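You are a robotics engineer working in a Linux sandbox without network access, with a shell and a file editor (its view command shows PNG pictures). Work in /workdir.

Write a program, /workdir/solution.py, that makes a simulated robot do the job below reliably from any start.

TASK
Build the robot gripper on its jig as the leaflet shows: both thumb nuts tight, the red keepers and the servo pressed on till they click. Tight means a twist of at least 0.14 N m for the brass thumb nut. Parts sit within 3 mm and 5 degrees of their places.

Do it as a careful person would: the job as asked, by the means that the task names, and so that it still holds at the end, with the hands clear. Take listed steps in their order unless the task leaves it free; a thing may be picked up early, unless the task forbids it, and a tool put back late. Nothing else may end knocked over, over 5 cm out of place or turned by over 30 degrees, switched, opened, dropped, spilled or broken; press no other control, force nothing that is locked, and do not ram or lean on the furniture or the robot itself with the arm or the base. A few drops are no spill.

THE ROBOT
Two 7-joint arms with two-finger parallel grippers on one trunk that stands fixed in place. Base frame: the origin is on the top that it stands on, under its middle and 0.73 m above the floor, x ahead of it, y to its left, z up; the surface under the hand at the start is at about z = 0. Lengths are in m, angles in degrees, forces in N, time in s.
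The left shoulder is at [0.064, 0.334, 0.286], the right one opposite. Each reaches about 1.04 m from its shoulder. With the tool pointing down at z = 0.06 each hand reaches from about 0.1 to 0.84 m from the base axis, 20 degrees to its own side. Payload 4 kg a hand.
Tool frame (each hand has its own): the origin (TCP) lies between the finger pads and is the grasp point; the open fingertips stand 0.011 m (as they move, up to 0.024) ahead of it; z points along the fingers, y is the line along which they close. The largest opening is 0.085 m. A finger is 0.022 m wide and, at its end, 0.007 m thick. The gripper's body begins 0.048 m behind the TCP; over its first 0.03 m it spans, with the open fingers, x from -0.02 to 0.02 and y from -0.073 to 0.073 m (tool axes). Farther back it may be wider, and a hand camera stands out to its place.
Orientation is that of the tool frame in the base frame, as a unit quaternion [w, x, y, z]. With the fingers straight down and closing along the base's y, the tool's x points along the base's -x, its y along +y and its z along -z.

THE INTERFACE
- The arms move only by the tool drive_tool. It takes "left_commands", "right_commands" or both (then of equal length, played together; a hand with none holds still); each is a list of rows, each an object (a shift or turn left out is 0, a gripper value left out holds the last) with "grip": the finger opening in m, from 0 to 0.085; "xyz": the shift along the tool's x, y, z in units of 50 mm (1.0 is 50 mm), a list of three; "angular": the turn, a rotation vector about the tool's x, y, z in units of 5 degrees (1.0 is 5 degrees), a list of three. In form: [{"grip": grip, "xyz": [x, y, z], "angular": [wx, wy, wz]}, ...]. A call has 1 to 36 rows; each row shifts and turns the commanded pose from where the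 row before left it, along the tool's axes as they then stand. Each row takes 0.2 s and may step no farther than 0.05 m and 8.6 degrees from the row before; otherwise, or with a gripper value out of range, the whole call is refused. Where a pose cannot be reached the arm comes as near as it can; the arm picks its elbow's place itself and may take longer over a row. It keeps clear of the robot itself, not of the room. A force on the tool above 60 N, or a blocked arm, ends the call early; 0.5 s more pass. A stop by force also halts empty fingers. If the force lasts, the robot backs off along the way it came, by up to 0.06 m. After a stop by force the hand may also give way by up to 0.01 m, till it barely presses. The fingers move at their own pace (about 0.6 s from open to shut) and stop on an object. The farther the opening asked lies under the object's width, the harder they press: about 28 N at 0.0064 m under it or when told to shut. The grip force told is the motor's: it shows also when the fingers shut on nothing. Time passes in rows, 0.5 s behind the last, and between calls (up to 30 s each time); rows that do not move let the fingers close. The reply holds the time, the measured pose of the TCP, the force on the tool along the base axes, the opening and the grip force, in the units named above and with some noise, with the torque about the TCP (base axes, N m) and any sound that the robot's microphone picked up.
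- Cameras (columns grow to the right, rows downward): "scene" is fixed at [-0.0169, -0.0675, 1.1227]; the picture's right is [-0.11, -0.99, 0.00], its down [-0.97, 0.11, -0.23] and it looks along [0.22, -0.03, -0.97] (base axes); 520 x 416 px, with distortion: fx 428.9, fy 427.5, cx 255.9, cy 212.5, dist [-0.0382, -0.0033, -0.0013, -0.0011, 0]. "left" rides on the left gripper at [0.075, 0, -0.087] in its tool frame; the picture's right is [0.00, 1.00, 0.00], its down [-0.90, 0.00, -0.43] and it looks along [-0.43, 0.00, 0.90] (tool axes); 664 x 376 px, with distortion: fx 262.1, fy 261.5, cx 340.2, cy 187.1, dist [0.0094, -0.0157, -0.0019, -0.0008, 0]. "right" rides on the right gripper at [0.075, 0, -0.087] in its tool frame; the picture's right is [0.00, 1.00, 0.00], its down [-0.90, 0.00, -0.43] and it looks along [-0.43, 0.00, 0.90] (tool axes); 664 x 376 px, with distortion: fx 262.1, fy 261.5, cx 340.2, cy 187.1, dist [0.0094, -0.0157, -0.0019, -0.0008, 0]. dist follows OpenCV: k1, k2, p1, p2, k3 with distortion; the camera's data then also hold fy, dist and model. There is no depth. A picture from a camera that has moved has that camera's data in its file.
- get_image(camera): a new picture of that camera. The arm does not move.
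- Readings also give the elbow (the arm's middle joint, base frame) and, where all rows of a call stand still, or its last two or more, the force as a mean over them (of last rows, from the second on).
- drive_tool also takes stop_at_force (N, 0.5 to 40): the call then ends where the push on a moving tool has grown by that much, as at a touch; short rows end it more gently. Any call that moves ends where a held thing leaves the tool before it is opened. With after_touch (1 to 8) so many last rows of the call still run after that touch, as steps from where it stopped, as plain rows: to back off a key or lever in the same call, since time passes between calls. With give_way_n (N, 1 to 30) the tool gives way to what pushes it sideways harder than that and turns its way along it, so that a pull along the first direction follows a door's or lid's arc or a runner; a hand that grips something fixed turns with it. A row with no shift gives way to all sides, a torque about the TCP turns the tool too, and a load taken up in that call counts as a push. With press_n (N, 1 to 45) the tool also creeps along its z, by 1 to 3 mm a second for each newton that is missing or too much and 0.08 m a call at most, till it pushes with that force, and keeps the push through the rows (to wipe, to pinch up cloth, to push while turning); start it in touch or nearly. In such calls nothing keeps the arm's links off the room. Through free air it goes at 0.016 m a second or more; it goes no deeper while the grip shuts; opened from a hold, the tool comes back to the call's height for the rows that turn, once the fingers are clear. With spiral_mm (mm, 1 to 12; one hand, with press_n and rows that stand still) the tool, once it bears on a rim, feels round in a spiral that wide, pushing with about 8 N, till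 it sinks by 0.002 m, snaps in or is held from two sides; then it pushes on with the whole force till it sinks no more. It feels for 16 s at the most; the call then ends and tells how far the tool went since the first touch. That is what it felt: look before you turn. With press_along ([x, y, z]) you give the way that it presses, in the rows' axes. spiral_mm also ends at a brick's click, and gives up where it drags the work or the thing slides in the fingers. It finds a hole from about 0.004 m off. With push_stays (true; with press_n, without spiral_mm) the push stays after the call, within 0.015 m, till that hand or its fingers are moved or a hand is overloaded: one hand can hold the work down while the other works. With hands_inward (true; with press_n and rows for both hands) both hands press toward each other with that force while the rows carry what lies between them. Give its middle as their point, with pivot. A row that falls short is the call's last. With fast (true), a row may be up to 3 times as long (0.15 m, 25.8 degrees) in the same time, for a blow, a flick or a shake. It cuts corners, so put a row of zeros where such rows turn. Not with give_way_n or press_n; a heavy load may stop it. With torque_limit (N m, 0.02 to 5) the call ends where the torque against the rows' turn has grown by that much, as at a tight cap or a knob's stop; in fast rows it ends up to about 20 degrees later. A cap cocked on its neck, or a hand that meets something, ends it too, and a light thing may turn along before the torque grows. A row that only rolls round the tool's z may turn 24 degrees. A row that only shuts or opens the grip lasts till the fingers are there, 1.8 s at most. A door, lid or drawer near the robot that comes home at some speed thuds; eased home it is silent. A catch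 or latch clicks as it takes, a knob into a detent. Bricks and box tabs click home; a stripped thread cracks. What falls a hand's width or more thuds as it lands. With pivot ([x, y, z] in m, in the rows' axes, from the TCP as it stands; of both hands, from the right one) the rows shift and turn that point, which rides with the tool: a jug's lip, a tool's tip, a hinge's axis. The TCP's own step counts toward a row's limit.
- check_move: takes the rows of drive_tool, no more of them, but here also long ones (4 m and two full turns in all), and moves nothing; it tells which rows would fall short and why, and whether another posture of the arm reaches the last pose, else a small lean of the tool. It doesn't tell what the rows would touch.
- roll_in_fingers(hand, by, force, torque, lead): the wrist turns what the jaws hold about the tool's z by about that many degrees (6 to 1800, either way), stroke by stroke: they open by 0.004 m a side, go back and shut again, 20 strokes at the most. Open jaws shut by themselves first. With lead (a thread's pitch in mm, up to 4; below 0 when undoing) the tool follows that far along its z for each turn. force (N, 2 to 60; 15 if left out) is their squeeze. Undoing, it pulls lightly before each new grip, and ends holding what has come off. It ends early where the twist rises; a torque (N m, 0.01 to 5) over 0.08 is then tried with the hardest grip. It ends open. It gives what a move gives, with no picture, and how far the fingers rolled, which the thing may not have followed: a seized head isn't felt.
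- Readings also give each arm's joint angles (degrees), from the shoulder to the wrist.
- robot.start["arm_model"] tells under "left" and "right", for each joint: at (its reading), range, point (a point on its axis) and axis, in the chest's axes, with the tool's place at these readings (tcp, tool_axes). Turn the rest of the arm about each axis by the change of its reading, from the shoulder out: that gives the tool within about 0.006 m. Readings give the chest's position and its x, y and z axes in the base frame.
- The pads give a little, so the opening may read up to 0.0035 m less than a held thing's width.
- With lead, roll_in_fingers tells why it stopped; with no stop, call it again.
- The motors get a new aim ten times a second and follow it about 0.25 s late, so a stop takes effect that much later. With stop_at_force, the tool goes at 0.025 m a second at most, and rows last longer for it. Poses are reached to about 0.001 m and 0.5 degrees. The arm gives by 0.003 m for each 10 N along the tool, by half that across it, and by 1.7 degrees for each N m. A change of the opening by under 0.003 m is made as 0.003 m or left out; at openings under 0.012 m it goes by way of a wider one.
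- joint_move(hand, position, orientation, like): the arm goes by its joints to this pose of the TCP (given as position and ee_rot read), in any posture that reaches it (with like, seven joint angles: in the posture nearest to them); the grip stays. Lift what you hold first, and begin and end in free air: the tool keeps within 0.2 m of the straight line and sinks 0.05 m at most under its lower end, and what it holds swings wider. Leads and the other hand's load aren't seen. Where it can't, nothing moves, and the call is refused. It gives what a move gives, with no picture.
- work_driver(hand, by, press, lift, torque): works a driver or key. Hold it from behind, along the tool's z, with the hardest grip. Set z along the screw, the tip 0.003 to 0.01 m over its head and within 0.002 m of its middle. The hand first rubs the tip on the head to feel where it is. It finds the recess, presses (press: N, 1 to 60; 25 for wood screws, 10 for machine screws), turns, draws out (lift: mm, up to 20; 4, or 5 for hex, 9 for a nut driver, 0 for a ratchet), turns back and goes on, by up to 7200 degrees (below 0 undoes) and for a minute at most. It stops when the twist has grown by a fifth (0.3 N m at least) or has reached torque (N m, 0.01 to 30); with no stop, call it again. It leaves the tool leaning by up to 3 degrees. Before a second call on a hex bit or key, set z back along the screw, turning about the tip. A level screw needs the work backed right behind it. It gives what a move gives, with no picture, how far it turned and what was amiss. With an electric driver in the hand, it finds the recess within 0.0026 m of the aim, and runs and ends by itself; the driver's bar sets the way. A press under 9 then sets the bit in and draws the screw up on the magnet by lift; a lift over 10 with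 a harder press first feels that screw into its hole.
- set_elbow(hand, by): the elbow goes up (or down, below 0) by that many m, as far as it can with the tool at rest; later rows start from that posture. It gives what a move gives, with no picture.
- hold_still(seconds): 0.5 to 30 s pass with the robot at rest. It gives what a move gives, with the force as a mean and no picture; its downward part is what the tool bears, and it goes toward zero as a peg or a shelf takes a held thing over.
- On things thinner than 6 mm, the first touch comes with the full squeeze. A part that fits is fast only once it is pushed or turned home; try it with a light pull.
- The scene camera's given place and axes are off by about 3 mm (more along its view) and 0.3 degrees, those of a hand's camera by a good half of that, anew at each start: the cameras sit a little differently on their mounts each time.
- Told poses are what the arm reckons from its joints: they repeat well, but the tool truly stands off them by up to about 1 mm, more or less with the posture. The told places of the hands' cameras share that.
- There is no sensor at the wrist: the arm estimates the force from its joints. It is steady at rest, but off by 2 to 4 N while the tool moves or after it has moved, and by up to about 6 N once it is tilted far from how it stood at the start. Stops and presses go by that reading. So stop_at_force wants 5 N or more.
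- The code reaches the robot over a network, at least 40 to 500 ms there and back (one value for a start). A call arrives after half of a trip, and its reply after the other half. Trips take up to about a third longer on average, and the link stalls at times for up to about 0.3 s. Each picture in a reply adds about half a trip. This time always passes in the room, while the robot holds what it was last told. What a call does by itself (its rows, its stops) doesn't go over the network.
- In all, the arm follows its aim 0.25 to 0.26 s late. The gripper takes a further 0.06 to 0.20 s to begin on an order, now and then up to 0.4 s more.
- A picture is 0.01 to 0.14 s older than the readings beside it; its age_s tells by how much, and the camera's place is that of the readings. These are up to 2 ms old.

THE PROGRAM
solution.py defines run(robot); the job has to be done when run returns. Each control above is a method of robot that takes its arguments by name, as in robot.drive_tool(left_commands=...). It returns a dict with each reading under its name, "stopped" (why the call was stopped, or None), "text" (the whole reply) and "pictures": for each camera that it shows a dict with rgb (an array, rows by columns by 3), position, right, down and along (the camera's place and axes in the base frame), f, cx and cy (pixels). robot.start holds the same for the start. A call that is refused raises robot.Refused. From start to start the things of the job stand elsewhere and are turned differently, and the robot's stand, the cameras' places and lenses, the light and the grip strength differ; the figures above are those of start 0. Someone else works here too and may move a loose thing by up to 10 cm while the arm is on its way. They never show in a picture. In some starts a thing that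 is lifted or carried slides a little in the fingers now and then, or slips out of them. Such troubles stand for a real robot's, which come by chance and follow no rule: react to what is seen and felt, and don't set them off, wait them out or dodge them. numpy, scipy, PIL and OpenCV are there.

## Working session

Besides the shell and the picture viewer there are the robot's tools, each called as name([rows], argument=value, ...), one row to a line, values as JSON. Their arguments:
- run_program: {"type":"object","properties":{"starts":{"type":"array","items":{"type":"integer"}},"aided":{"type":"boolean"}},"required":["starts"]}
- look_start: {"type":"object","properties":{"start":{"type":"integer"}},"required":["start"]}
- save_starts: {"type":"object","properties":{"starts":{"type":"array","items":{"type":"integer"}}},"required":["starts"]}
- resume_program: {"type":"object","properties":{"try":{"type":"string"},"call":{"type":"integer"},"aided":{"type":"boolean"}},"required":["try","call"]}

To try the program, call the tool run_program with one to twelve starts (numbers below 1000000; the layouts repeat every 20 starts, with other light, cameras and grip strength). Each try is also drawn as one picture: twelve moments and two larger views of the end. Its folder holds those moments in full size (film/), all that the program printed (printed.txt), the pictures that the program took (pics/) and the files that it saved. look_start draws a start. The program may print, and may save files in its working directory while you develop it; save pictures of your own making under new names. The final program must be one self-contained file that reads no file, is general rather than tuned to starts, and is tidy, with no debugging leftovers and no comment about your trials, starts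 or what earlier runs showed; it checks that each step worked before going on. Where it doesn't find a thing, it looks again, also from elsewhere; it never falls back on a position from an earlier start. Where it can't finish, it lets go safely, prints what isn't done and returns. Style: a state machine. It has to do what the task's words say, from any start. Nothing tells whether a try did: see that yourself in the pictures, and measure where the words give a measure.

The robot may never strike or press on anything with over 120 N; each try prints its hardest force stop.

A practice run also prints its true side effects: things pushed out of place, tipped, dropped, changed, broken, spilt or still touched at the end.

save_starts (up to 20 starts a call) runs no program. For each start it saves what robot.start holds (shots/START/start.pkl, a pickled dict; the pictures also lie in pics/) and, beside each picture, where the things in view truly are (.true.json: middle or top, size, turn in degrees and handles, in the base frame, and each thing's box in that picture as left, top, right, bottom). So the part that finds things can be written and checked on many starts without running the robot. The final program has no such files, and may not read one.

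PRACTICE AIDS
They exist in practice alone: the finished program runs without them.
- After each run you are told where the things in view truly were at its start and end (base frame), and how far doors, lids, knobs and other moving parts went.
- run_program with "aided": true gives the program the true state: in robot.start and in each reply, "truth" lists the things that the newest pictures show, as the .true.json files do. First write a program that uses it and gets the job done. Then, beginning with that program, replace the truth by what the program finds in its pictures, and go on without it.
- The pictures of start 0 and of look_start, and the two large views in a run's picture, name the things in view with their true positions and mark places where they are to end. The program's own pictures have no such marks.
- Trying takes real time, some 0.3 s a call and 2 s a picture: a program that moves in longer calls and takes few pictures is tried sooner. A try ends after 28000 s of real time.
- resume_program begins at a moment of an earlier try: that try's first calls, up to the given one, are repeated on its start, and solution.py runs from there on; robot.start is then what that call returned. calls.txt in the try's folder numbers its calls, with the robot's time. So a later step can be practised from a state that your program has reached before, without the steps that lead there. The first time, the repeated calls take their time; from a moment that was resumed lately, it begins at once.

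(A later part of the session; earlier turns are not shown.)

```bash
cd /workdir; cat src/a_geometry.py src/b_shapes.py src/c0_gripper.py src/c1_parts.py src/c2_kinds.py
```

```text
"""Builds the robot gripper on its jig, step by step as the leaflet shows.

Lengths are in mm and angles in degrees; a pose is a 4 x 4 matrix in the base frame.
"""
import collections
import copy
import functools
import itertools

import cv2
import numpy as np
from scipy import ndimage
from scipy.optimize import least_squares
from scipy.spatial import cKDTree
from scipy.spatial.transform import Rotation

X, Y, Z = np.eye(3)


# ---------------------------------------------------------------- geometry

def unit(v):
    v = np.asarray(v, float)
    return v / np.maximum(np.linalg.norm(v, axis=-1, keepdims=True), 1e-9)


def turn(axis, degrees):
    return cv2.Rodrigues(unit(axis) * np.radians(degrees))[0]


def turn_vector(rot):
    return np.degrees(Rotation.from_matrix(rot).as_rotvec())


def turn_between(a, b):
    """The shortest rotation that takes direction a to direction b."""
    return turn(np.cross(a, b), angle(a, b))


def lying(up):
    """A rotation that makes this direction point upward."""
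    return turn(X, 180) if up[2] < -0.999 else turn_between(up, Z)


def angle(a, b):
    return float(np.degrees(np.arccos(np.clip(unit(a) @ unit(b), -1, 1))))


def bearing(v):
    return float(np.degrees(np.arctan2(v[1], v[0])))


def wrap(degrees):
    return (degrees + 180) % 360 - 180


def pose(position=(0, 0, 0), rot=None):
    result = np.eye(4)
    result[:3, 3] = position
    if rot is not None:
        result[:3, :3] = rot
    return result


def flat_pose(x, y, z, yaw):
    return pose((x, y, z), turn(Z, yaw))


def inverse(frame):
    return pose(-frame[:3, :3].T @ frame[:3, 3], frame[:3, :3].T)


def apply(frame, points):
    return np.asarray(points, float) @ frame[:3, :3].T + frame[:3, 3]


def shifted(frame, by):
    return pose(frame[:3, 3] + by, frame[:3, :3])


def turned(frame, rot, about):
    return pose(about + rot @ (frame[:3, 3] - about), rot @ frame[:3, :3])


def gap(a, b, point=(0, 0, 0)):
    """How far apart two poses put a point, and by what angle they differ."""
    return (float(np.linalg.norm(apply(a, point) - apply(b, point))),
            float(np.linalg.norm(turn_vector(a[:3, :3].T @ b[:3, :3]))))


def blend(a, b, share):
    vector = turn_vector(a[:3, :3].T @ b[:3, :3])
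    return pose(a[:3, 3] + share * (b[:3, 3] - a[:3, 3]),
                a[:3, :3] @ turn(vector, share * np.linalg.norm(vector)))


def tool_down(yaw):
    """Fingers straight down, with the hand camera looking toward that bearing."""
    return turn(Z, yaw) @ np.diag([-1.0, 1.0, -1.0])


# ---------------------------------------------------------------- solid models

def arc(x, y, radius, first, last, count):
    angles = np.radians(np.linspace(first, last, count))
    return [(x + radius * np.cos(a), y + radius * np.sin(a)) for a in angles]


def circle(x, y, radius):
    count = 16 if radius < 5 else 32
    return arc(x, y, radius, 0, 360 - 360 / count, count)


def rectangle(x0, x1, y0, y1):
    return [(x0, y0), (x1, y0), (x1, y1), (x0, y1)]


def stadium(x0, x1, radius):
    return arc(x1, 0, radius, -90, 90, 11) + arc(x0, 0, radius, 90, 270, 11)


def mirrored(outline):
    return [(x, -y) for x, y in reversed(outline)]


def symmetric(half):
    return mirrored(half) + list(half)


def thinned(points, spacing):
    return points[np.unique(np.round(points / spacing), axis=0, return_index=True)[1]]


def ray_span(origins, rays, low, high):
    """Where rays enter and leave a box, as distances from their origins."""
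    rays = np.where(np.abs(rays) < 1e-9, 1e-9, rays)
    a, b = (low - origins) / rays, (high - origins) / rays
    return np.maximum(np.minimum(a, b).max(-1), 0), np.maximum(a, b).min(-1)


class Solid:
    """An outline drawn up from z0 to z1. Its top may be shrunk; with z0 == z1 it is paint."""
    CELLS = 4

    def __init__(self, outline, z0, z1, tint, holes=(), shrink=1.0, frame=None, line=False):
        self.rings = [self.wound(outline, 1)] + [self.wound(hole, -1) for hole in holes]
        self.z0, self.z1, self.tint, self.shrink, self.line = z0, z1, tint, shrink, line
        self.frame = np.eye(4) if frame is None else frame
        self.middle = self.rings[0].mean(0)
        self.corner = self.rings[0].min(0) - 1
        size = np.ceil((self.rings[0].max(0) + 1 - self.corner) * self.CELLS).astype(int)
        self.mask = np.zeros(size[::-1], np.uint8)
        cells = [np.round((ring - self.corner) * self.CELLS).astype(np.int32) for ring in self.rings]
        cv2.fillPoly(self.mask, cells, 1)

    @staticmethod
    def wound(outline, sense):
        ring = np.array(outline, float)
        return ring if cv2.contourArea(ring.astype(np.float32), True) * sense > 0 else ring[::-1]

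    def moved(self, frame):
        other = copy.copy(self)
        other.frame = frame @ self.frame
        return other

    def contains(self, points):
        local = apply(inverse(self.frame), points)
        inside = (local[:, 2] > self.z0) & (local[:, 2] < self.z1)
        local = local[inside]
        scale = 1 + (self.shrink - 1) * (local[:, 2:] - self.z0) / max(self.z1 - self.z0, 1e-9)
        inside[inside] = self.covers(self.middle + (local[:, :2] - self.middle) / scale)
        return inside

    def covers(self, xy):
        cell = np.round((xy - self.corner) * self.CELLS).astype(int)
        cell = np.clip(cell, 0, np.array(self.mask.shape[::-1]) - 1)
        return self.mask[cell[:, 1], cell[:, 0]] > 0

    def walls(self, ring):
        low = np.column_stack([ring, np.full(len(ring), self.z0)])
        high = np.column_stack([self.middle + (ring - self.middle) * self.shrink,
                                np.full(len(ring), self.z1 + 1e-3)])
        return low, high, unit(np.cross(np.roll(low, -1, 0) - low, high - low))

    def edges(self):
        """Each edge as its two ends and the normals of the two faces that meet there."""
        found = []
        for ring in self.rings:
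            low, high, side = self.walls(ring)
            for i in range(len(ring)):
                j = (i + 1) % len(ring)
                found.append((high[i], high[j], Z, side[i]))
                if self.z1 > self.z0:
                    found.append((low[j], low[i], -Z, side[i]))
                    if np.cross(side[i - 1], side[i])[2] > 0:
                        found.append((low[i], high[i], side[i - 1], side[i]))
        found = np.array(found) @ self.frame[:3, :3].T
        found[:, :2] += self.frame[:3, 3]
        return found

    def surface(self, spacing):
        """Points spread evenly over the faces, with their normals."""
        first, last = self.rings[0].min(0), self.rings[0].max(0)
        grid = np.mgrid[first[0] + spacing / 2:last[0]:spacing, first[1] + spacing / 2:last[1]:spacing]
        grid = grid.reshape(2, -1).T
        grid = grid[self.covers(grid)]
        top = self.middle + (grid - self.middle) * self.shrink
        points = [np.insert(top, 2, self.z1, 1), np.insert(grid, 2, self.z0, 1)]
        normals = [np.tile(Z, (len(grid), 1)), np.tile(-Z, (len(grid), 1))]
        low, high, side = self.walls(self.rings[0])
        lengths = np.linalg.norm(np.roll(low, -1, 0) - low, axis=1)
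        place = np.interp(np.arange(spacing / 2, lengths.sum(), spacing),
                          np.append(0, lengths.cumsum()), np.arange(len(low) + 1))
        i, share = place.astype(int) % len(low), (place % 1)[:, None]
        layers = max(1, round((self.z1 - self.z0) / spacing))
        for rise in (np.arange(layers) + 0.5) / layers:
            level = low + rise * (high - low)
            points.append(level[i] * (1 - share) + level[(i + 1) % len(low)] * share)
            normals.append(side[i])
        return apply(self.frame, np.vstack(points)), np.vstack(normals) @ self.frame[:3, :3].T


class Shape:
    """A union of solids, sampled along its edges and over its faces."""

    def __init__(self, solids, cell=0.5, spacing=1.5):
        self.solids, self.cell, self.spacing = solids, cell, spacing
        self.edges = np.vstack([solid.edges() for solid in solids])
        self.corners = self.edges[:, 0]
        self.low, self.high = self.corners.min(0), self.corners.max(0)
        self.centre = (self.low + self.high) / 2
        self.radius = np.linalg.norm(self.corners - self.centre, axis=1).max()
        self.fill_voxels()
        self.sample_edges()
        self.sample_faces()

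    def fill_voxels(self):
        self.origin = self.low - self.cell
        self.voxels = np.zeros(np.ceil((self.high - self.low) / self.cell).astype(int) + 3, bool)
        for solid in self.solids:
            ends = (solid.edges()[:, 0] - self.origin) / self.cell
            block = tuple(slice(int(a), int(b) + 1) for a, b in zip(ends.min(0), ends.max(0)))
            cells = np.mgrid[block]
            points = self.origin + (cells.reshape(3, -1).T + 0.5) * self.cell
            self.voxels[block] |= solid.contains(points).reshape(cells.shape[1:])

    def sample_edges(self):
        owner = np.concatenate([[i] * len(solid.edges()) for i, solid in enumerate(self.solids)])
        spans = self.edges[:, 1] - self.edges[:, 0]
        lengths = np.linalg.norm(spans, axis=1)
        counts = np.ceil(lengths / self.spacing).astype(int)
        edge = np.repeat(np.arange(len(counts)), counts)
        share = np.concatenate([(np.arange(n) + 0.5) / max(n, 1) for n in counts])
        points = self.edges[edge, 0] + share[:, None] * spans[edge]
        first, second = self.edges[edge, 2], self.edges[edge, 3]
        paint = np.array([solid.z0 == solid.z1 for solid in self.solids])[owner[edge]]
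        buried = self.contains(points + 0.4 * unit(first + second))
        flush = self.contains(points + 0.4 * second - 0.2 * first)
        joint = self.contains(points + 0.2 * first - 0.5 * second) & (np.sum(first * second, 1) < 0.3)
        keep = np.flatnonzero(paint | ~(buried | flush | joint))
        keep = np.random.default_rng(0).permutation(keep)
        self.edge, self.share = edge[keep], share[keep]
        self.points, self.first, self.second = points[keep], first[keep], second[keep]
        self.steps = spans[self.edge] / counts[self.edge, None]
        self.paint = paint[keep]
        self.sharp = np.sum(self.first * self.second, 1) < 0.8
        self.line = np.array([solid.line for solid in self.solids])[owner[self.edge]]
        self.tint = np.array([TINTS.index(solid.tint) for solid in self.solids])[owner[self.edge]]

    def sample_faces(self):
        faces = [(*solid.surface(self.spacing), solid.tint) for solid in self.solids if solid.z1 > solid.z0]
        points, normals = np.vstack([face[0] for face in faces]), np.vstack([face[1] for face in faces])
        tints = np.concatenate([[TINTS.index(tint)] * len(spots) for spots, _, tint in faces]).astype(int)
        for solid in self.solids:
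            if solid.z1 == solid.z0 and not solid.line:
                local = apply(inverse(solid.frame), points)
                tints[solid.covers(local[:, :2]) & (np.abs(local[:, 2] - solid.z1) < 0.01)] = TINTS.index(solid.tint)
        keep = np.random.default_rng(0).permutation(np.flatnonzero(~self.contains(points + 0.3 * normals)))
        self.face_points, self.face_normals, self.face_tint = points[keep], normals[keep], tints[keep]
        self.cloud = np.vstack([thinned(self.face_points, 3.5), thinned(self.points[self.sharp & ~self.paint], 1.5)])

    def contains(self, points):
        return np.any([solid.contains(points) for solid in self.solids], axis=0)

    def hides(self, points, eye):
        """Which points this shape hides from the eye (all in the shape's own frame)."""
        rays = unit(eye - points)
        enter, leave = ray_span(points, rays, self.low, self.high)
        hidden = enter < leave
        if hidden.any():
            way = enter[hidden, None] + (leave - enter)[hidden, None] * np.linspace(0.04, 1, 24)
            probes = points[hidden, None] + way[..., None] * rays[hidden, None]
            cells = ((probes - self.origin) / self.cell).astype(int)
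            hidden[hidden] = self.voxels[cells[..., 0], cells[..., 1], cells[..., 2]].any(1)
        return hidden


# ---------------------------------------------------------------- the robot's hand

TINTS = ("green", "red", "orange", "yellow", "brass", "blue", "white", "bright", "black", "grey", "metal")
CAMERA_PLACE = np.array([75.0, 0.0, -87.0])
WIDEST = 85.0
FINGER_BOXES = 9


def fingertip(opening):
    """How far the fingertips stand ahead of the TCP: they swing on links as the jaws close."""
    return float(np.sqrt(57.5 ** 2 - (opening / 2 - 5.5) ** 2) - 33)


def gripper_boxes(opening, closing_to=None):
    """The hand as boxes in the tool frame; with `closing_to`, the fingers sweep to that opening."""
    outer = opening / 2
    inner = outer if closing_to is None else closing_to / 2
    tip = fingertip(2 * inner)
    finger = [((-11, inner, tip - 7), (11, outer + 7, tip)),
              ((-11.5, inner, tip - 38), (11.5, outer + 12.5, tip - 6)),
              ((-15, inner - 3, tip - 56), (15, outer + 32, tip - 36)),
              ((-20, inner - 5, -98), (20, 63 + outer / 4, tip - 50))]
    boxes = []
    for low, high in finger:
        boxes += [(low, high), ((low[0], -high[1], low[2]), (high[0], -low[1], high[2]))]
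    boxes += [((-20, -40, -98), (20, 40, -48)), ((-40, -40, -330), (40, 40, -98)),
              ((38, -16, -125), (101, 16, -79)), ((-58, -18, -119), (-28, 18, -79)),
              ((30, -48, -166), (82, 48, -139))]
    return np.array(boxes, float)


def box_corners(boxes):
    return np.where(np.array(list(itertools.product((0, 1), repeat=3))), boxes[:, 1:], boxes[:, :1])


def padded(boxes, margin):
    """The hand's boxes with a margin round them, a wider one behind the fingers."""
    margins = np.full((len(boxes), 1, 3), float(margin))
    margins[6:] += 3
    margins[:4, :, 2] *= 0.75
    return boxes + margins * [[-1], [1]]


def headroom(tool, boxes, cloud):
    """How far the boxes can go on along the tool's z before they meet the cloud or the table."""
    room = apply(tool, box_corners(boxes))[..., 2].min() / max(-tool[2, 2], 0.05)
    x, y, z = apply(inverse(tool), cloud).T
    low, high = boxes[:, 0].min(0), boxes[:, 1].max(0)
    near = (x > low[0]) & (x < high[0]) & (y > low[1]) & (y < high[1]) & (z > low[2])
    x, y, z = x[near], y[near], z[near]
    for low, high in boxes:
        room = min(room, z[(x > low[0]) & (x < high[0]) & (y > low[1]) & (y < high[1])].min(initial=1e9) - high[2])
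    return room


# ---------------------------------------------------------------- the kit
# The jig's frame lies in the middle of its top, with x toward the fingers and y toward the yellow dot.

PIN, BORE = 2.95, 3.25
CRANK, CRANK_YAW = 48.0, 55.0
PIN_SPAN, FINGER_YAW = 28.86, 14.04
PALM_X, FINGER_X, FINGER_Y = -10.0, 39.53, 55.32
STUDS = ((-60, 0), (-14, 0))
PALM_HOLES = ((-36, 19), (38, -20))
FINGER_HOLES = ((14.43, 0), (60.05, 2.35))


def bores(places, radius=BORE):
    return [circle(x, y, radius) for x, y in places]


def pins(places, z0, z1, chamfer):
    return [solid for x, y in places for solid in (
        Solid(circle(x, y, PIN), z0, z1 - chamfer, "grey"),
        Solid(circle(x, y, PIN), z1 - chamfer, z1, "grey", shrink=0.68))]


def sided(outline, side):
    """An outline of the blue side (-1), mirrored for the yellow side (+1)."""
    return mirrored(outline) if side > 0 else list(outline)


def finger_seat(side):
    return flat_pose(FINGER_X, side * FINGER_Y, 0, -side * FINGER_YAW)


def jig_solids():
    finger_line = arc(39.8, -55.4, 10.65, 104.5, 284.5, 11) + [
        (70.8, -58.6), (97.6, -49.4), (133.6, -34.6), (133.6, -24.5), (92.7, -24.5), (93.2, -28.4), (65.4, -38.1)]
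    palm_line = symmetric([(-83.65, 19.15), (-54.5, 29.65), (36.6, 29.65), (63.5, 12.9)])
    solids = [Solid(rectangle(-144, 144, -77, 77), -8, 0, "grey"), Solid(palm_line, 0, 0, "grey", line=True),
              Solid(rectangle(-132.2, -116.5, -7.7, 7.7), 0, 5.2, "grey")]
    places = [(x + PALM_X, y) for x, y in PALM_HOLES]
    for side, tint in ((-1, "blue"), (1, "yellow")):
        solids += [Solid(sided(finger_line, side), 0, 0, "grey", line=True),
                   Solid(circle(104.05, side * 60.2, 5.3), 0, 0, tint)]
        places += [apply(finger_seat(side), (x, y, 0))[:2] for x, y in sided(FINGER_HOLES, side)]
    return solids + pins(places, 0, 7.9, 2.6)


def tray_solids():
    """The two trays that are screwed down beside the jig."""
    return [Solid(rectangle(x - 140, x + 140, -83, 173), -8, -4, "grey") for x in (-320, 320)]


def rest_solids():
    """The raised rests on the trays, one for each part."""
    def at(x, y, outline):
        return np.add(outline, (x, y))

    gear = arc(0, 0, 11.5, 23, 337, 15) + arc(48, 0, 4.5, -90, 90, 5)
    rests = [at(-265, -40, symmetric([(-70, 16.5), (-44, 26), (45, 26), (70, 11)])),
             [(-335, 40), (-274, 40), (-254, 30), (-229, 30), (-195, 45), (-195, 59), (-229, 81), (-255, 81),
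              (-274, 64), (-335, 64)],
             rectangle(-280, -208, 118, 138),
             [(-404, -73), (-390, -73), (-388, -6), (-383, -4), (-391, 28), (-395, 28), (-402, -5)],
             [(-397, 62), (-383, 62), (-385, 130), (-392, 163), (-396, 163), (-404, 131), (-399, 129)],
             at(216, 45, gear), at(216, -45, gear), circle(215, 125, 7), circle(275, 125, 7),
             rectangle(367, 383, 77, 101), rectangle(367, 383, 108, 113),
             at(345, 0, stadium(-24, 24, 4.2)), at(345, -50, stadium(-24, 24, 4.2)),
             at(425, 0, stadium(-14.5, 14.5, 5.5)), at(425, -50, stadium(-14.5, 14.5, 5.5))]
    return [Solid(rest, -4, 4, "grey") for rest in rests]


def leaflet_solids():
    """A board on a stand; its frame lies in the middle of its front edge, with x toward its back."""
    return [Solid([(0, 0), (193, 0), (150, 265), (0, 6)], -210, 210, "white", frame=pose(rot=turn(X, 90)))]


def palm_solids():
    plate = symmetric([(-72, 18), (-44, 28), (46, 28), (72, 12)])
    return ([Solid(plate, 0, 12, "white", bores(PALM_HOLES)), Solid(circle(65.5, 0, 4.55), 12, 21.4, "white")]
            + pins(STUDS, 12, 42, 1.6) + pins(((22, 16), (22, -16), (50, 9), (50, -9)), 12, 26.5, 2))


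def finger_solids(side, tint):
    def along_pad(outline):
        return sided([turn(Z, -FINGER_YAW)[:2, :2] @ point for point in outline], side)

    body = arc(0, 0, 9.05, 90, 270, 11) + [(29.5, -9.05), (59.3, -6.5), (95.55, -1.2), (97.4, 6.15),
                                           (60.25, 15.45), (60.45, 11.9), (28.2, 9.05)]
    return [Solid(sided(body, side), 0, 12, "white", bores(sided(FINGER_HOLES, side))),
            Solid(sided(circle(45.7, 0.8, 3.55), side), 12, 12, tint),
            Solid(along_pad(rectangle(62.15, 93, 23.4, 29.6)), 12, 24, "white"),
            Solid(along_pad(rectangle(62.7, 92, 29.6, 33.6)), 1, 23, "orange"),
            *pins(((0, 0), (PIN_SPAN, 0)), 12, 29.2, 1.4)]


def gear_solids(teeth, first, tint, hub):
    def polar(radius, degrees):
        return arc(0, 0, radius, degrees, degrees, 1)

    last = first + 22.5 * (teeth - 1)
    outline = arc(CRANK, 0, 6.5, -90, 90, 11) + arc(0, 0, 13.5, 28.8, first - 7.5, 14)[:-1]
    for middle in np.linspace(first, last, teeth):
        outline += (polar(13.5, middle - 7.5) + polar(17.8, middle - 2.2)
                    + polar(17.8, middle + 2.2) + polar(13.5, middle + 7.5))
    outline += arc(0, 0, 13.5, last + 7.5, 331.2, 14)[1:]
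    solids = [Solid(outline, 0, 9, tint, bores(((0, 0), (CRANK, 0))))]
    return solids + [Solid(circle(0, 0, 5), 9, 16, tint, bores([(0, 0)]))] * hub


def bar_solids(span, radius, tint):
    return [Solid(stadium(-span / 2, span / 2, radius), 0, 9, tint, bores(((-span / 2, 0), (span / 2, 0))))]


def stub_solids():
    corners = ((-5.5, 9.5, 0), (-75.3, 9.5, 90), (-75.3, -9.5, 180), (-5.5, -9.5, 270))
    bar = [point for x, y, first in corners for point in arc(x, y, 2.5, first, first + 90, 4)]
    return [Solid(bar, 0, 9.8, "metal", bores(STUDS, 3.35)),
            Solid(circle(0, 0, 11), -125, -75, "metal", frame=pose((0, 0, 4.9), turn(Y, 90))),
            Solid(circle(-83, 0, 2.8), 15.4, 16.25, "black"), Solid(circle(-92, 0, 2.8), 15.4, 16.25, "black")]


def cover_solids():
    plate = [(-72, -14), (-10, -14), (10, -24), (36, -24), (72, -8), (72, 8), (36, 30.8), (10, 30.8),
             (-10, 14), (-72, 14)]
    holes = bores(STUDS + ((22, -16), (50, 9), (50, -9)), 3.45) + [circle(22, 16, 6.3)]
    pocket = ((9.05, 11.8, -14.5, 26.5), (32.2, 34.95, -14.5, 26.5), (11.8, 32.2, 26.5, 29.25),
              (11.8, 17.2, -17.25, -14.5), (26.8, 32.2, -17.25, -14.5))
    return [Solid(plate, 0, 10, "white", holes)] + [Solid(rectangle(*wall), 10, 16.4, "white") for wall in pocket]


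def nut_solids():
    return [Solid(circle(0, 0, 10.1), 3.2, 14, "brass", bores([(0, 0)], 3.6)),
            Solid(circle(0, 0, 7), 0, 3.2, "brass", bores([(0, 0)], 3.6))]


def servo_solids():
    body = rectangle(-20, 20, -10, 10)
    return [Solid(body, 0, 17, "black"), Solid(body, 17, 28, "blue"), Solid(body, 28, 36, "black"),
            Solid(rectangle(-13.35, 13.35, -5.9, 5.9), 36, 36, "white"),
            Solid(rectangle(-26.5, 26.5, -9, 9), 7.8, 10.2, "black"),
            Solid(circle(10, 0, 2.65), -3.4, 0, "brass"), Solid(rectangle(-23.1, -20, -4, 4), 28, 33, "metal")]


class Kind:
    """A sort of part: its shape, the marks that give it away, and how it may lie and be held.

    A mark is the colour of a patch and its radius.
    A grip is a point, the line along which the jaws close there, and a cost. A likeness is a turn
    that leaves the shape as it is. `entry` is how far above its seat the part first meets a pin.
    """

    def __init__(self, name, solids, marks, grips, entry, likenesses=(), fixing="set"):
        self.name, self.shape, self.grips, self.entry, self.fixing = name, Shape(solids), grips, entry, fixing
        self.marks = {TINTS.index(tint): radius for tint, radius in marks.items()}
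        self.round = fixing == "screw"
        self.likenesses = [np.eye(4)] + [turned(np.eye(4), rot, self.shape.centre) for rot in likenesses]
        self.ups = [Z, Y] if len(likenesses) == 3 else [Z, Y, -Z] if self.round else [Z, Y, -Y, -Z]
        self.lean = bearing((self.shape.high - self.shape.low)[::-1]) / 2

    def righted(self, frame):
        """Of the poses that look like this one, the most upright."""
        return max((frame @ likeness for likeness in self.likenesses[:2]), key=lambda other: round(other[2, 2], 3))

    def tilt(self, frame):
        return angle(self.righted(frame)[:3, 2], Z)


def across(y, z, places, yaw=90, cost=0.0):
    """Grips along a part; the farther from the first place, the dearer."""
    return [(np.array([x, y, z], float), turn(Z, yaw) @ X, cost + abs(x - places[0]) / 8) for x in places]


def flatwise(y, z, places):
    """Grips on the top and the underside, for a part that lies on its side."""
    return [(point, Z, cost) for point, _, cost in across(y, z, places, cost=6)]


def leaflet_steps():
    """The parts in the order of the leaflet, each with its seat in the jig's frame."""
    flips = [turn(axis, 180) for axis in (X, Y, Z)]
    palm = Kind("palm plate", palm_solids(), {"bright": 78, "white": 78}, across(0, 6, (0, -15, 15, -30, 30)), 8)
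    link = Kind("orange link", bar_solids(CRANK, 6.25, "orange"), {"orange": 32},
                across(0, 4.5, (0, -7, 7, -14, 14, -21, 21, -28, 28)) + across(0, 4.5, [0], 0, 6)
                + flatwise(0, 4.5, (0, -15, 15)), 17.5, flips)
    keeper = Kind("red keeper", bar_solids(PIN_SPAN, 7.5, "red"), {"red": 25},
                  across(0, 4.5, (0, -6, 6, -12, 12, -18, 18)) + across(0, 4.5, [0], 0, 6)
                  + flatwise(0, 4.5, (0, -12, 12)), 8.5, flips, "press")
    stub = Kind("wrist stub", stub_solids(), {"white": 45, "metal": 64}, across(0, 4.9, (-48, -37, -60, -25, -104)), 30)
    cover = Kind("cover plate", cover_solids(), {"bright": 78, "white": 78},
                 across(0, 5, (-24, -37, -50)) + across(3.4, 5, [23], cost=2), 20.5)
    nut = Kind("thumb nut", nut_solids(), {"brass": 15},
               [across(0, 8.5, [0], yaw)[0] for yaw in range(0, 180, 15)] + flatwise(0, 7, [0]),
               10.5, [turn(Z, yaw) for yaw in range(15, 360, 15)], "screw")
    servo = Kind("servo", servo_solids(), {"black": 32, "blue": 20, "white": 15},
                 across(0, 26, (0, -8, 8)) + across(0, 25, [0], 0, 6) + flatwise(0, 18, [-6]), 10, fixing="press")
    fingers, gears = {}, {}
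    for side, tint, teeth, first in ((-1, "blue", 6, 88.85), (1, "yellow", 5, 170)):
        grips = (across(-1.3 * side, 6, [43], 90 - 5 * side) + across(0, 6, [17], cost=3)
                 + across(0, 21, [PIN_SPAN / 2], 0, 8) + flatwise(-1.3 * side, 6, [47]))
        fingers[side] = Kind(f"{tint}-dot finger", finger_solids(side, tint), {"bright": 56, "white": 56}, grips, 8)
        gears[side] = Kind(f"{tint} gear arm", gear_solids(teeth, first, tint, side > 0), {tint: 40},
                           across(0, 4.5, (27, 33, 40, 48)), 17.5)
    return ([(palm, flat_pose(PALM_X, 0, 0, 0))]
            + [(fingers[side], finger_seat(side)) for side in (-1, 1)]
            + [(link, flat_pose(PALM_X + 50, 9 * side, 12, side * CRANK_YAW) @ pose((CRANK / 2, 0, 0)))
               for side in (-1, 1)]
            + [(gears[side], flat_pose(PALM_X + 22, 16 * side, 12, side * CRANK_YAW)) for side in (-1, 1)]
            + [(stub, flat_pose(PALM_X, 0, 12, 0))]
            + [(keeper, finger_seat(side) @ pose((PIN_SPAN / 2, 0, 21))) for side in (-1, 1)]
            + [(cover, flat_pose(PALM_X, 0, 21.8, 0))]
            + [(nut, flat_pose(PALM_X + x, y, 31.8, 0)) for x, y in STUDS]
            + [(servo, flat_pose(PALM_X + 22, 6, 31.8, 90))])


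class Body:
    """A thing in the room, with its pose where that is known."""

    def __init__(self, shape, frame=None):
        self.shape, self.pose = shape, frame

    @property
    def cloud(self):
        return apply(self.pose, self.shape.cloud)

    @property
    def centre(self):
        return apply(self.pose, self.shape.centre)


class Part(Body):
    def __init__(self, kind, seat):
        super().__init__(kind.shape)
        self.kind, self.seat, self.mounted, self.fixed = kind, seat, False, False
```

```bash
cd /workdir; cat src/d_vision.py src/e_search.py
```

```text
# ---------------------------------------------------------------- pictures

SLANTS = 6


def ramp(value, zero, one):
    return np.clip((value - zero) / (one - zero), 0, 1)


def camera_pose(picture):
    axes = np.column_stack([picture["right"], picture["down"], picture["along"]])
    return pose(1000 * np.asarray(picture["position"]), Rotation.from_matrix(axes).as_matrix())


class View:
    """A picture from a hand camera, with the maps that models are matched against."""

    def __init__(self, picture, hand):
        self.hand, self.tool, self.boxes = hand, hand.tool, gripper_boxes(hand.opening)[:FINGER_BOXES]
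        self.told = camera_pose(picture)
        self.focal = np.array([picture["f"], picture.get("fy", picture["f"])])
        self.middle = np.array([picture["cx"], picture["cy"]])
        self.distortion = np.asarray(picture.get("dist", np.zeros(5)), float)
        self.rgb = np.asarray(picture["rgb"], np.float32)
        self.size = np.array(self.rgb.shape[1::-1])
        smooth = cv2.GaussianBlur(self.rgb, (0, 0), 0.6)
        self.slope_x = cv2.Scharr(smooth, -1, 1, 0) / 32
        self.slope_y = cv2.Scharr(smooth, -1, 0, 1) / 32
        self.grey = smooth.mean(2)
        self.grain = float(np.median(np.linalg.norm(self.slope_x, axis=2)))
        self.tints = self.classify(smooth)
        self.open, self.maps = self.beside(apply(self.tool, box_corners(self.boxes[:6]))), None

    @property
    def eye(self):
        return self.told @ self.hand.camera_error

    @staticmethod
    def classify(rgb):
        """How well each pixel suits each of TINTS; the green table gives the level of the light."""
        hue, saturation, value = cv2.split(cv2.cvtColor(rgb / 255, cv2.COLOR_RGB2HSV))

        def band(middle, half, least):
            return (ramp(np.abs(wrap(hue - middle)), half + 5, half)
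                    * ramp(saturation, least - 0.1, least) * ramp(value * saturation, 0.03, 0.07))

        green = band(140, 40, 0.18)
        level = value / (np.median(value[green > 0.5]) if (green > 0.5).mean() > 0.01 else np.median(value))
        plain = ramp(saturation, 0.3, 0.22) * (1 - green)
        maps = {"green": green, "red": band(0, 13, 0.35), "orange": band(27, 10, 0.45),
                "yellow": band(53, 9, 0.45), "brass": band(42, 11, 0.3), "blue": band(215, 20, 0.38),
                "white": plain * np.maximum(ramp(level, 1.1, 1.4), ramp(value, 0.75, 0.85)),
                "bright": plain * np.maximum(ramp(level, 1.5, 1.7), ramp(value, 0.8, 0.9)),
                "black": ramp(level, 0.85, 0.55) * (1 - green), "grey": plain, "metal": plain}
        return np.array([maps[tint] for tint in TINTS], np.float32)

    def beside(self, hulls):
        """The pixels that none of these sets of points covers."""
        mask = np.ones(self.grey.shape, np.uint8)
        for points in hulls:
            cv2.fillConvexPoly(mask, cv2.convexHull(np.round(self.project(points)).astype(np.int32)), 0)
        mask[[0, -1]] = mask[:, [0, -1]] = 0
        return mask > 0

    def search_maps(self):
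        """The tints, and for each of SLANTS directions how near a pixel is to such an edge."""
        if self.maps is None:
            width = 1 + 2 * round(1.6 * self.focal[0] / self.eye[2, 3])
            layers = list(self.tints)
            for slant in np.arange(SLANTS) * np.pi / SLANTS:
                cos, sin = float(np.cos(slant)), float(np.sin(slant))
                slope = np.linalg.norm(self.slope_x * cos + self.slope_y * sin, axis=2)
                skew = np.linalg.norm(self.slope_x * sin - self.slope_y * cos, axis=2)
                strength = np.maximum(slope - 1.5 * skew - 1.5 * self.grain, 0) / (self.grey + 40)
                near = cv2.dilate(strength / (strength + 0.04), np.ones((width, width)))
                layers.append(cv2.blur(near, (width, width)))
            self.maps = (255 * np.where(self.open, layers, 0.35)).astype(np.uint8)
        return self.maps

    def scale_at(self, point):
        """Pixels for each mm."""
        return self.focal[0] / max(apply(inverse(self.eye), point)[2], 30)

    def project(self, points):
        local = apply(inverse(self.eye), points)
        depth = np.maximum(local[..., 2], 1)
        x, y = np.clip(local[..., 0] / depth, -1.6, 1.6), np.clip(local[..., 1] / depth, -1, 1)
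        k1, k2, p1, p2, k3 = self.distortion
        r = x * x + y * y
        gain = 1 + r * (k1 + r * (k2 + r * k3))
        bent = np.stack([x * gain + 2 * p1 * x * y + p2 * (r + 2 * x * x),
                         y * gain + 2 * p2 * x * y + p1 * (r + 2 * y * y)], -1)
        return bent * self.focal + self.middle

    def on_level(self, pixels, height):
        """Where the rays through these pixels meet a level plane."""
        flat = (np.asarray(pixels, float).reshape(-1, 1, 2) - self.middle) / self.focal
        flat = cv2.undistortPoints(flat, np.eye(3), self.distortion)[:, 0]
        eye = self.eye
        rays = np.insert(flat, 2, 1, 1) @ eye[:3, :3].T
        return eye[:3, 3] + rays * (height - eye[2, 3]) / np.minimum(rays[:, 2:], -1e-3)

    def shows(self, points, others=(), border=3):
        """Which points lie in the picture with neither the gripper nor other bodies before them."""
        pixels, eye = self.project(points), self.eye[:3, 3]
        seen = np.all((pixels > border) & (pixels < self.size - 1 - border), axis=1)
        to_tool = inverse(self.tool)
        local = apply(to_tool, points)[:, None]
        enter, leave = ray_span(local, unit(apply(to_tool, eye) - local), self.boxes[:, 0], self.boxes[:, 1])
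        seen &= ~(leave > enter).any(1)
        for body in others:
            back = inverse(body.pose)
            seen[seen] = ~body.shape.hides(apply(back, points[seen]), apply(back, eye))
        return seen

    def tint_at(self, tint, pixels):
        cell = np.clip(np.round(pixels).astype(int), 0, self.size - 1)
        return self.tints[tint, cell[..., 1], cell[..., 0]]


class Outline:
    """The edge samples of a shape that one view shows, with their places in the picture."""

    def __init__(self, shape, frame, view, others=(), most=400):
        eye = apply(inverse(frame), view.eye[:3, 3])
        rays = unit(eye - shape.points)
        first, second = np.einsum("ij,ij->i", shape.first, rays), np.einsum("ij,ij->i", shape.second, rays)
        second[shape.paint] = -1
        contour = (first > 0) != (second > 0)
        chosen = np.flatnonzero(contour | (shape.sharp & (first > 0.08) & (second > 0.08)))
        thinning = max(1.0, len(chosen) / most)
        chosen = chosen[:most]
        lifted = shape.points[chosen] + 1.4 * shape.cell * unit(shape.first[chosen] + shape.second[chosen])
        free = ~shape.hides(lifted, eye)
        seen = view.shows(apply(frame, lifted[free]), others)
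        self.view, self.in_sight = view, seen.mean() if len(seen) else 0.0
        self.index = chosen = chosen[free][seen]
        self.points = apply(frame, shape.points[chosen])
        self.pixels = view.project(self.points)
        along = view.project(self.points + shape.steps[chosen] @ frame[:3, :3].T) - self.pixels
        self.length = np.linalg.norm(along, axis=1) * thinning
        self.outward = unit(along)[:, ::-1] * [-1, 1] * np.where(first[chosen] > 0, 1, -1)[:, None]
        self.contour, self.line, self.tint = contour[chosen], shape.line[chosen], shape.tint[chosen]

    def match(self, reach):
        """For each sample, the offset to the likeliest edge across it and how clear that edge is."""
        view, step = self.view, 0.5 if reach < 5 else 1.0
        offsets = np.arange(-np.ceil(reach) - step, np.ceil(reach) + 1.5 * step, step)
        across = self.outward[:, None].astype(np.float32)
        probes = (self.pixels[:, None] + offsets[:, None] * across).astype(np.float32)

        def read(image, shift=0.0):
            return cv2.remap(image, probes + float(shift) * across, None, cv2.INTER_CUBIC,
                             borderMode=cv2.BORDER_REPLICATE)

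        gx, gy, grey = read(view.slope_x), read(view.slope_y), read(view.grey)
        slope = np.linalg.norm(gx * across[..., :1] + gy * across[..., 1:], axis=2)
        skew = np.linalg.norm(gx * across[..., 1:] - gy * across[..., :1], axis=2)
        if self.line.any():
            width = max(1.5, 1.2 * view.focal[0] / np.linalg.norm(self.points.mean(0) - view.eye[:3, 3]))
            ridge = (read(view.grey, width / 3) + read(view.grey, -width / 3) + grey) / 3 \
                - (read(view.grey, width) + read(view.grey, -width)) / 2
            slope[self.line] = ridge[self.line]
        strength = np.maximum(slope - skew - 1.5 * view.grain, 0) / (grey + 40)
        clarity = strength / (strength + 0.025)
        inner = view.tint_at(self.tint[:, None], probes - 1.5 * across)
        outer = view.tint_at(self.tint[:, None], probes + 2.0 * across)
        likely = np.where(self.contour[:, None], (0.5 + 0.5 * inner) * (1 - 0.4 * outer),
                          0.5 + 0.25 * (inner + outer))
        likely = np.where(self.line[:, None], 1, likely) * strength / (strength + 0.06)
        peak = (slope[:, 1:-1] >= slope[:, :-2]) & (slope[:, 1:-1] > slope[:, 2:])
        merit = peak * (likely * np.exp(-1.2 * (offsets / reach) ** 2))[:, 1:-1]
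        rows, best = np.arange(len(merit)), merit.argmax(1) + 1
        before, top, after = slope[rows, best - 1], slope[rows, best], slope[rows, best + 1]
        fine = np.clip((after - before) / np.maximum(2 * (2 * top - before - after), 1e-6), -0.5, 0.5)
        return offsets[best] + step * fine, clarity[rows, best] * (merit.max(1) > 0)

    def jacobian(self, about):
        """Pixels moved outward for a shift (mm) and a turn (degrees) of the body about a point."""
        eye = self.view.eye
        local = apply(inverse(eye), self.points)
        gain = self.outward * self.view.focal / local[:, 2:]
        push = np.insert(gain, 2, -np.sum(gain * local[:, :2], 1) / local[:, 2], 1) @ eye[:3, :3].T
        return np.hstack([push, np.radians(np.cross(self.points - about, push))])


class Fit:
    """The pose of a shape refined on the edges in some views, and how well it explains them.

    `slack` tells how far the first guess may be off: mm along, then degrees about, the given axes.
    Each picture may be shifted by a pixel or so, since the arm stands a little off its told pose.
    """

    def __init__(self, shape, guess, views, others=(), slack=(20, 20, 20, 30, 30, 30), axes=None,
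                 reaches=(7, 5, 3, 2, 1.5), most=400):
        self.shape, self.pose, self.views, self.others = shape, guess, views, others
        self.shifts = np.zeros((len(views), 2))
        axes = np.kron(np.eye(2), np.eye(3) if axes is None else axes)
        prior = np.eye(6 + self.shifts.size) * (1.0 if len(views) > 1 else 1e4)
        prior[:6, :6] = self.certainty = axes @ np.diag(1 / np.square(slack, dtype=float)) @ axes.T
        for reach in reaches:
            self.improve(guess, prior, reach, most)
        self.judge(most)

    def outlines(self, most):
        for i, view in enumerate(self.views):
            outline = Outline(self.shape, self.pose, view, self.others, most)
            outline.pixels += self.shifts[i]
            if len(outline.points) > 5:
                yield i, outline

    def improve(self, guess, prior, reach, most):
        centre, rows = apply(self.pose, self.shape.centre), []
        for i, outline in self.outlines(most):
            offset, clarity = outline.match(reach)
            rows.append(np.column_stack([offset, clarity ** 2 * outline.length / reach ** 2, outline.jacobian(centre),
                                         np.kron(np.eye(len(self.views))[i], outline.outward)]))
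        if not rows:
            return
        rows = np.vstack(rows)
        offset, weight, jacobian = rows[:, 0], rows[:, 1], rows[:, 2:]
        drift = np.concatenate([centre - apply(guess, self.shape.centre),
                                turn_vector(self.pose[:3, :3] @ guess[:3, :3].T), self.shifts.ravel()])
        change = np.zeros(len(drift))
        for width in reach * np.array([1, 0.6, 0.4, 0.3, 0.3]):
            robust = weight / (1 + ((offset - jacobian @ change) / width) ** 2) ** 2
            doubt = np.linalg.inv(jacobian.T @ (robust[:, None] * jacobian) + prior)
            change = doubt @ (jacobian.T @ (robust * offset) - prior @ drift)
        self.certainty = np.linalg.inv(doubt[:6, :6])
        self.shifts += change[6:].reshape(-1, 2)
        self.pose = shifted(turned(self.pose, turn(change[3:6], np.linalg.norm(change[3:6])), centre), change[:3])

    def judge(self, most):
        """Sets the share of the edges that are found, and of the faces that have the right colour."""
        found, expected, suited, area, self.in_sight = 0.0, 1e-9, 0.0, 1e-9, 0.0
        for i, outline in self.outlines(most):
            offset, clarity = outline.match(2)
            weight = outline.length * np.where(outline.contour, 1, 0.4)
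            found += np.sum(weight * clarity * np.exp(-(offset / 1.2) ** 2))
            expected += weight.sum()
            self.in_sight = max(self.in_sight, outline.in_sight)
            pixels, tints, sizes = visible_faces(self.shape, self.pose, outline.view, self.others, most)
            suited += sizes @ outline.view.tint_at(tints, pixels + self.shifts[i])
            area += sizes.sum()
        self.edges, self.colour = found / expected, suited / area
        self.score = self.edges * (0.4 + 0.6 * self.colour)
        self.evidence = self.score * (expected / max(len(self.views), 1)) ** 0.45


def visible_faces(shape, frame, view, others, most):
    """Pixels on the faces that a view shows, with their tints and the area that each stands for."""
    eye = apply(inverse(frame), view.eye[:3, 3])
    points, normals, tints = shape.face_points[:most], shape.face_normals[:most], shape.face_tint[:most]
    facing = np.einsum("ij,ij->i", normals, unit(eye - points))
    shaded = (tints == TINTS.index("white")) & (normals @ frame[2, :3] < 0.5)
    chosen = np.flatnonzero((facing > 0.1) & ~shaded)
    lifted = points[chosen] + 1.4 * shape.cell * normals[chosen]
    chosen = chosen[~shape.hides(lifted, eye) & view.shows(apply(frame, lifted), others)]
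    area = shape.spacing ** 2 * len(shape.face_points) / len(points)
    return view.project(apply(frame, points[chosen])), tints[chosen], facing[chosen] * area


# ---------------------------------------------------------------- finding things

class TablePlan:
    """A map of where any of the views shows the bare green table."""
    CELL, CORNER, SIZE = 4.0, np.array([-100.0, -1000.0]), (250, 500)

    def __init__(self, views):
        cells = np.mgrid[:self.SIZE[0], :self.SIZE[1]].reshape(2, -1).T
        points = np.insert(self.CORNER + cells * self.CELL, 2, 4, 1)
        green = np.full(len(points), -1.0)
        for view in views:
            seen = view.shows(points)
            green[seen] = np.maximum(green[seen], view.tint_at(TINTS.index("green"), view.project(points[seen])))
        self.covered = np.where(green < 0, 0, 1 - 2 * green).reshape(self.SIZE).astype(np.float32)
        self.bare = ndimage.binary_opening(self.covered < -0.5, iterations=2)
        self.spots = points[self.bare.ravel()] * [1, 1, 0]

    def cells(self, points):
        cells = np.round((points[..., :2] - self.CORNER) / self.CELL).astype(int)
        return tuple(np.moveaxis(np.clip(cells, 0, np.subtract(self.SIZE, 1)), -1, 0))

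    def drawn(self, outlines, frame, corner, size):
        mask = np.zeros(size, np.uint8)
        for outline in outlines:
            cells = (apply(frame, np.insert(outline, 2, 0, 1))[:, :2] - corner) / self.CELL
            cv2.fillPoly(mask, [np.round(cells[:, ::-1]).astype(np.int32)], 1)
        return mask

    def locate(self, outlines):
        """The pose at which these outlines cover the table with green all round them."""
        half = int(np.linalg.norm(np.vstack(outlines), axis=1).max() / self.CELL) + 8
        best = (0.0, None)
        for yaw in range(0, 360, 3):
            inside = self.drawn(outlines, flat_pose(0, 0, 0, yaw), -half * self.CELL, (2 * half + 1,) * 2)
            ring = cv2.dilate(inside, np.ones((9, 9))) - inside
            scores = cv2.filter2D(self.covered, -1, inside / inside.sum() - ring / ring.sum(),
                                  borderType=cv2.BORDER_CONSTANT)
            if scores.max() > best[0]:
                x, y = self.CORNER + self.CELL * np.array(np.unravel_index(scores.argmax(), self.SIZE))
                best = (scores.max(), flat_pose(x, y, 0, yaw))
        if best[0] < 1.0:
            return None
        self.covered[self.drawn(outlines, best[1], self.CORNER, self.SIZE) > 0] = 0
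        return best[1]


def calibrate(jig, views, others=()):
    """Finds how each camera sits on its mount, such that all views agree on one level jig."""
    hands = list({view.hand.side: view.hand for view in views}.values())
    fits = [Fit(jig.shape, jig.pose, [view], others, (4, 4, 4, 1, 1, 1), most=1500) for view in views]
    fits = [fit for fit in fits if fit.edges > 0.35 and fit.in_sight > 0.25]
    arm_play = np.diag(np.square([0.4, 0.4, 0.4, 0.1, 0.1, 0.1]))
    weights = [np.linalg.cholesky(np.linalg.inv(np.linalg.inv(fit.certainty) + arm_play)).T for fit in fits]

    def unpack(values):
        errors = [pose(v[:3], turn(v[3:], np.linalg.norm(v[3:]))) for v in values[3:].reshape(-1, 6)]
        return jig.pose @ flat_pose(values[0], values[1], 0, values[2]), errors

    def misfit(values):
        frame, errors = unpack(values)
        terms = [values[:3] / 20, values[3:] / np.tile([3, 3, 3, 0.25, 0.25, 0.25], len(hands))]
        for fit, weight in zip(fits, weights):
            view = fit.views[0]
            seen = view.told @ errors[hands.index(view.hand)] @ inverse(view.eye) @ fit.pose
            terms.append(weight @ np.append(seen[:3, 3] - frame[:3, 3], turn_vector(seen[:3, :3] @ frame[:3, :3].T)))
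        return np.concatenate(terms)

    jig.pose, errors = unpack(least_squares(misfit, np.zeros(3 + 6 * len(hands))).x)
    for hand, error in zip(hands, errors):
        hand.camera_error = error
    return len(fits)


def blobs(kind, view, unexplained):
    """The patches of a kind's colour in a view, each as how odd its size is, the view, its middle and radius."""
    for tint, usual in kind.marks.items():
        mask = ((view.tints[tint] > 0.5) & unexplained).astype(np.uint8)
        _, _, stats, middles = cv2.connectedComponentsWithStats(cv2.morphologyEx(mask, cv2.MORPH_OPEN, None))
        for (_, _, width, height, area), middle in zip(stats[1:], view.on_level(middles, 15)[1:]):
            scale = view.scale_at(middle)
            radius = np.hypot(width, height) / 2 / scale
            if area / scale ** 2 > 50 + kind.shape.radius and radius < 160 and scale > 0.5:
                yield abs(np.log(radius / usual)), view, middle, radius


def template(shape, frame, view):
    """Probes for a shape at a pose: the layer of the search maps, the pixel and the weight of each."""
    eye = apply(inverse(frame), view.eye[:3, 3])
    edges, faces = slice(0, 260), slice(0, 90)
    rays = eye - shape.points[edges]
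    first, second = np.sum(shape.first[edges] * rays, 1) > 0, np.sum(shape.second[edges] * rays, 1) > 0
    rim = np.flatnonzero(first != (second & ~shape.paint[edges]))
    front = np.flatnonzero(np.sum(shape.face_normals[faces] * unit(eye - shape.face_points[faces]), 1) > 0.5)
    points = np.vstack([shape.points[rim], shape.points[rim] + shape.steps[rim], shape.face_points[front]])
    start, end, inside = np.split(view.project(apply(frame, points)), [len(rim), 2 * len(rim)])
    along = end - start
    slant = np.round(np.arctan2(along[:, 0], -along[:, 1]) * SLANTS / np.pi).astype(int) % SLANTS
    lengths = np.linalg.norm(along, axis=1)
    order = np.argsort(np.append(rim / edges.stop, front / faces.stop))
    return (np.append(len(TINTS) + slant, shape.face_tint[front])[order],
            np.round(np.vstack([start, inside])).astype(int)[order],
            np.append(0.65 * lengths / lengths.sum(), np.full(len(front), 0.35 / max(len(front), 1)))[order])


def placements(kind, view, up, middle, spread):
    """The poses, with `up` upward and within `spread` of a point, whose outline suits a view best."""
    shape = kind.shape
    spins = 1 if kind.round and abs(up[2]) > 0.99 else int(12 + 1.1 * shape.radius)
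    centre = view.on_level(view.project(middle), 6 - ((shape.corners - shape.centre) @ up).min())[0]
    grid = np.mgrid[-spread:spread + 1:2.5, -spread:spread + 1:2.5].reshape(2, -1).T
    grid = np.round(view.scale_at(centre) * grid[np.linalg.norm(grid, axis=1) <= spread]).astype(int)
    maps, frames, merits = view.search_maps(), [], np.zeros(spins)
    for i in range(spins):
        rot = turn(Z, 360 * i / spins) @ lying(up)
        frame = pose(centre - rot @ shape.centre, rot)
        layers, pixels, weights = template(shape, frame, view)
        offsets = grid
        for count in (24, len(layers)):
            columns = np.clip(pixels[:count, 0] + offsets[:, :1], 0, view.size[0] - 1)
            rows = np.clip(pixels[:count, 1] + offsets[:, 1:], 0, view.size[1] - 1)
            scores = maps[layers[:count], rows, columns] @ weights[:count]
            offsets = offsets[np.argsort(-scores)[:40]]
        frames.append((frame, view.project(centre) + offsets[0]))
        merits[i] = scores.max() / 255
    peaks = np.flatnonzero((merits >= ndimage.maximum_filter1d(merits, spins // 6 + 1, mode="wrap")) & (merits > 0.45))
    return [shifted(frames[i][0], view.on_level(frames[i][1], centre[2])[0] - centre)
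            for i in peaks[np.argsort(-merits[peaks])][:3]]


def best_views(shape, frame, views, most=4):
    points = apply(frame, shape.face_points[:30])
    worth = np.array([view.shows(points).mean() * view.scale_at(points.mean(0)) for view in views])
    return [views[i] for i in np.argsort(-worth)[:most] if worth[i] > 0.35 * worth.max()]


def best_fit(kind, fits):
    """The fit above the table with the most evidence; a plain underside suits too easily and counts for less."""
    def merit(fit):
        lowest = apply(fit.pose, kind.shape.corners)[:, 2].min()
        return fit.evidence * (0.93 if kind.tilt(fit.pose) > 135 else 1) * (0.3 + 0.7 * ramp(lowest, -12, -3))

    return max(fits, key=merit, default=None)


def polished(kind, fit):
    """A fit, or a better one with the part rolled about its length."""
    def again(rot, **options):
        start = turned(fit.pose, rot, apply(fit.pose, kind.shape.centre))
        return Fit(kind.shape, start, fit.views, fit.others, most=300, **options)

    rolls = (-35, -15, 15, 35, 90, -90, 180)
    lines = (X, Y) if kind.round else (fit.pose[:3, 0],)
    fit = best_fit(kind, [fit] + [again(turn(line, roll)) for line in lines for roll in rolls])
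    return best_fit(kind, [fit, again(np.eye(3), reaches=(3, 2, 1.5))])


def sighting(kind, views, view, middle, radius, ups, others):
    """The best fit of a kind of part to a patch of colour in one of the views."""
    shape, fits = kind.shape, []
    spread = min(12 + abs(radius - shape.radius), 70)
    for up in ups:
        for frame in placements(kind, view, up, middle, spread):
            reaches = view.scale_at(middle) * np.array([5, 4, 3])
            first = Fit(shape, frame, [view], others, (8, 8, 8, 15, 15, 15), None, reaches, 200)
            if first.score > 0.12:
                fits.append(Fit(shape, first.pose, best_views(shape, first.pose, views), others, most=300))
    fit = best_fit(kind, fits)
    return polished(kind, fit) if fit and fit.score > 0.27 else None


def held_fit(kind, expected, view):
    """How a part lies between the jaws: about as expected, unless the picture clearly shows that it has slid."""
    tool = view.tool

    def fit(start, slack, reaches):
        return Fit(kind.shape, start, [view], (), slack, tool[:3, :3], reaches, 900)

    near = fit(expected, (2, 2, 1, 2, 2, 3), (7, 5, 3, 2, 1.5, 1.5))
    starts = [turned(expected, turn(tool[:3, 1], swing), apply(tool, (0, 0, 18))) for swing in (0, -12, 12)]
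    far = max((fit(start, (6, 3, 5, 6, 15, 6), (14, 10, 7, 5, 3, 2, 1.5)) for start in starts),
              key=lambda found: found.score)
    log('  near', near.score, 'far', far.score, gap(near.pose, far.pose, kind.shape.centre))  # DEV
    return far if far.score > near.score + 0.05 else near
```

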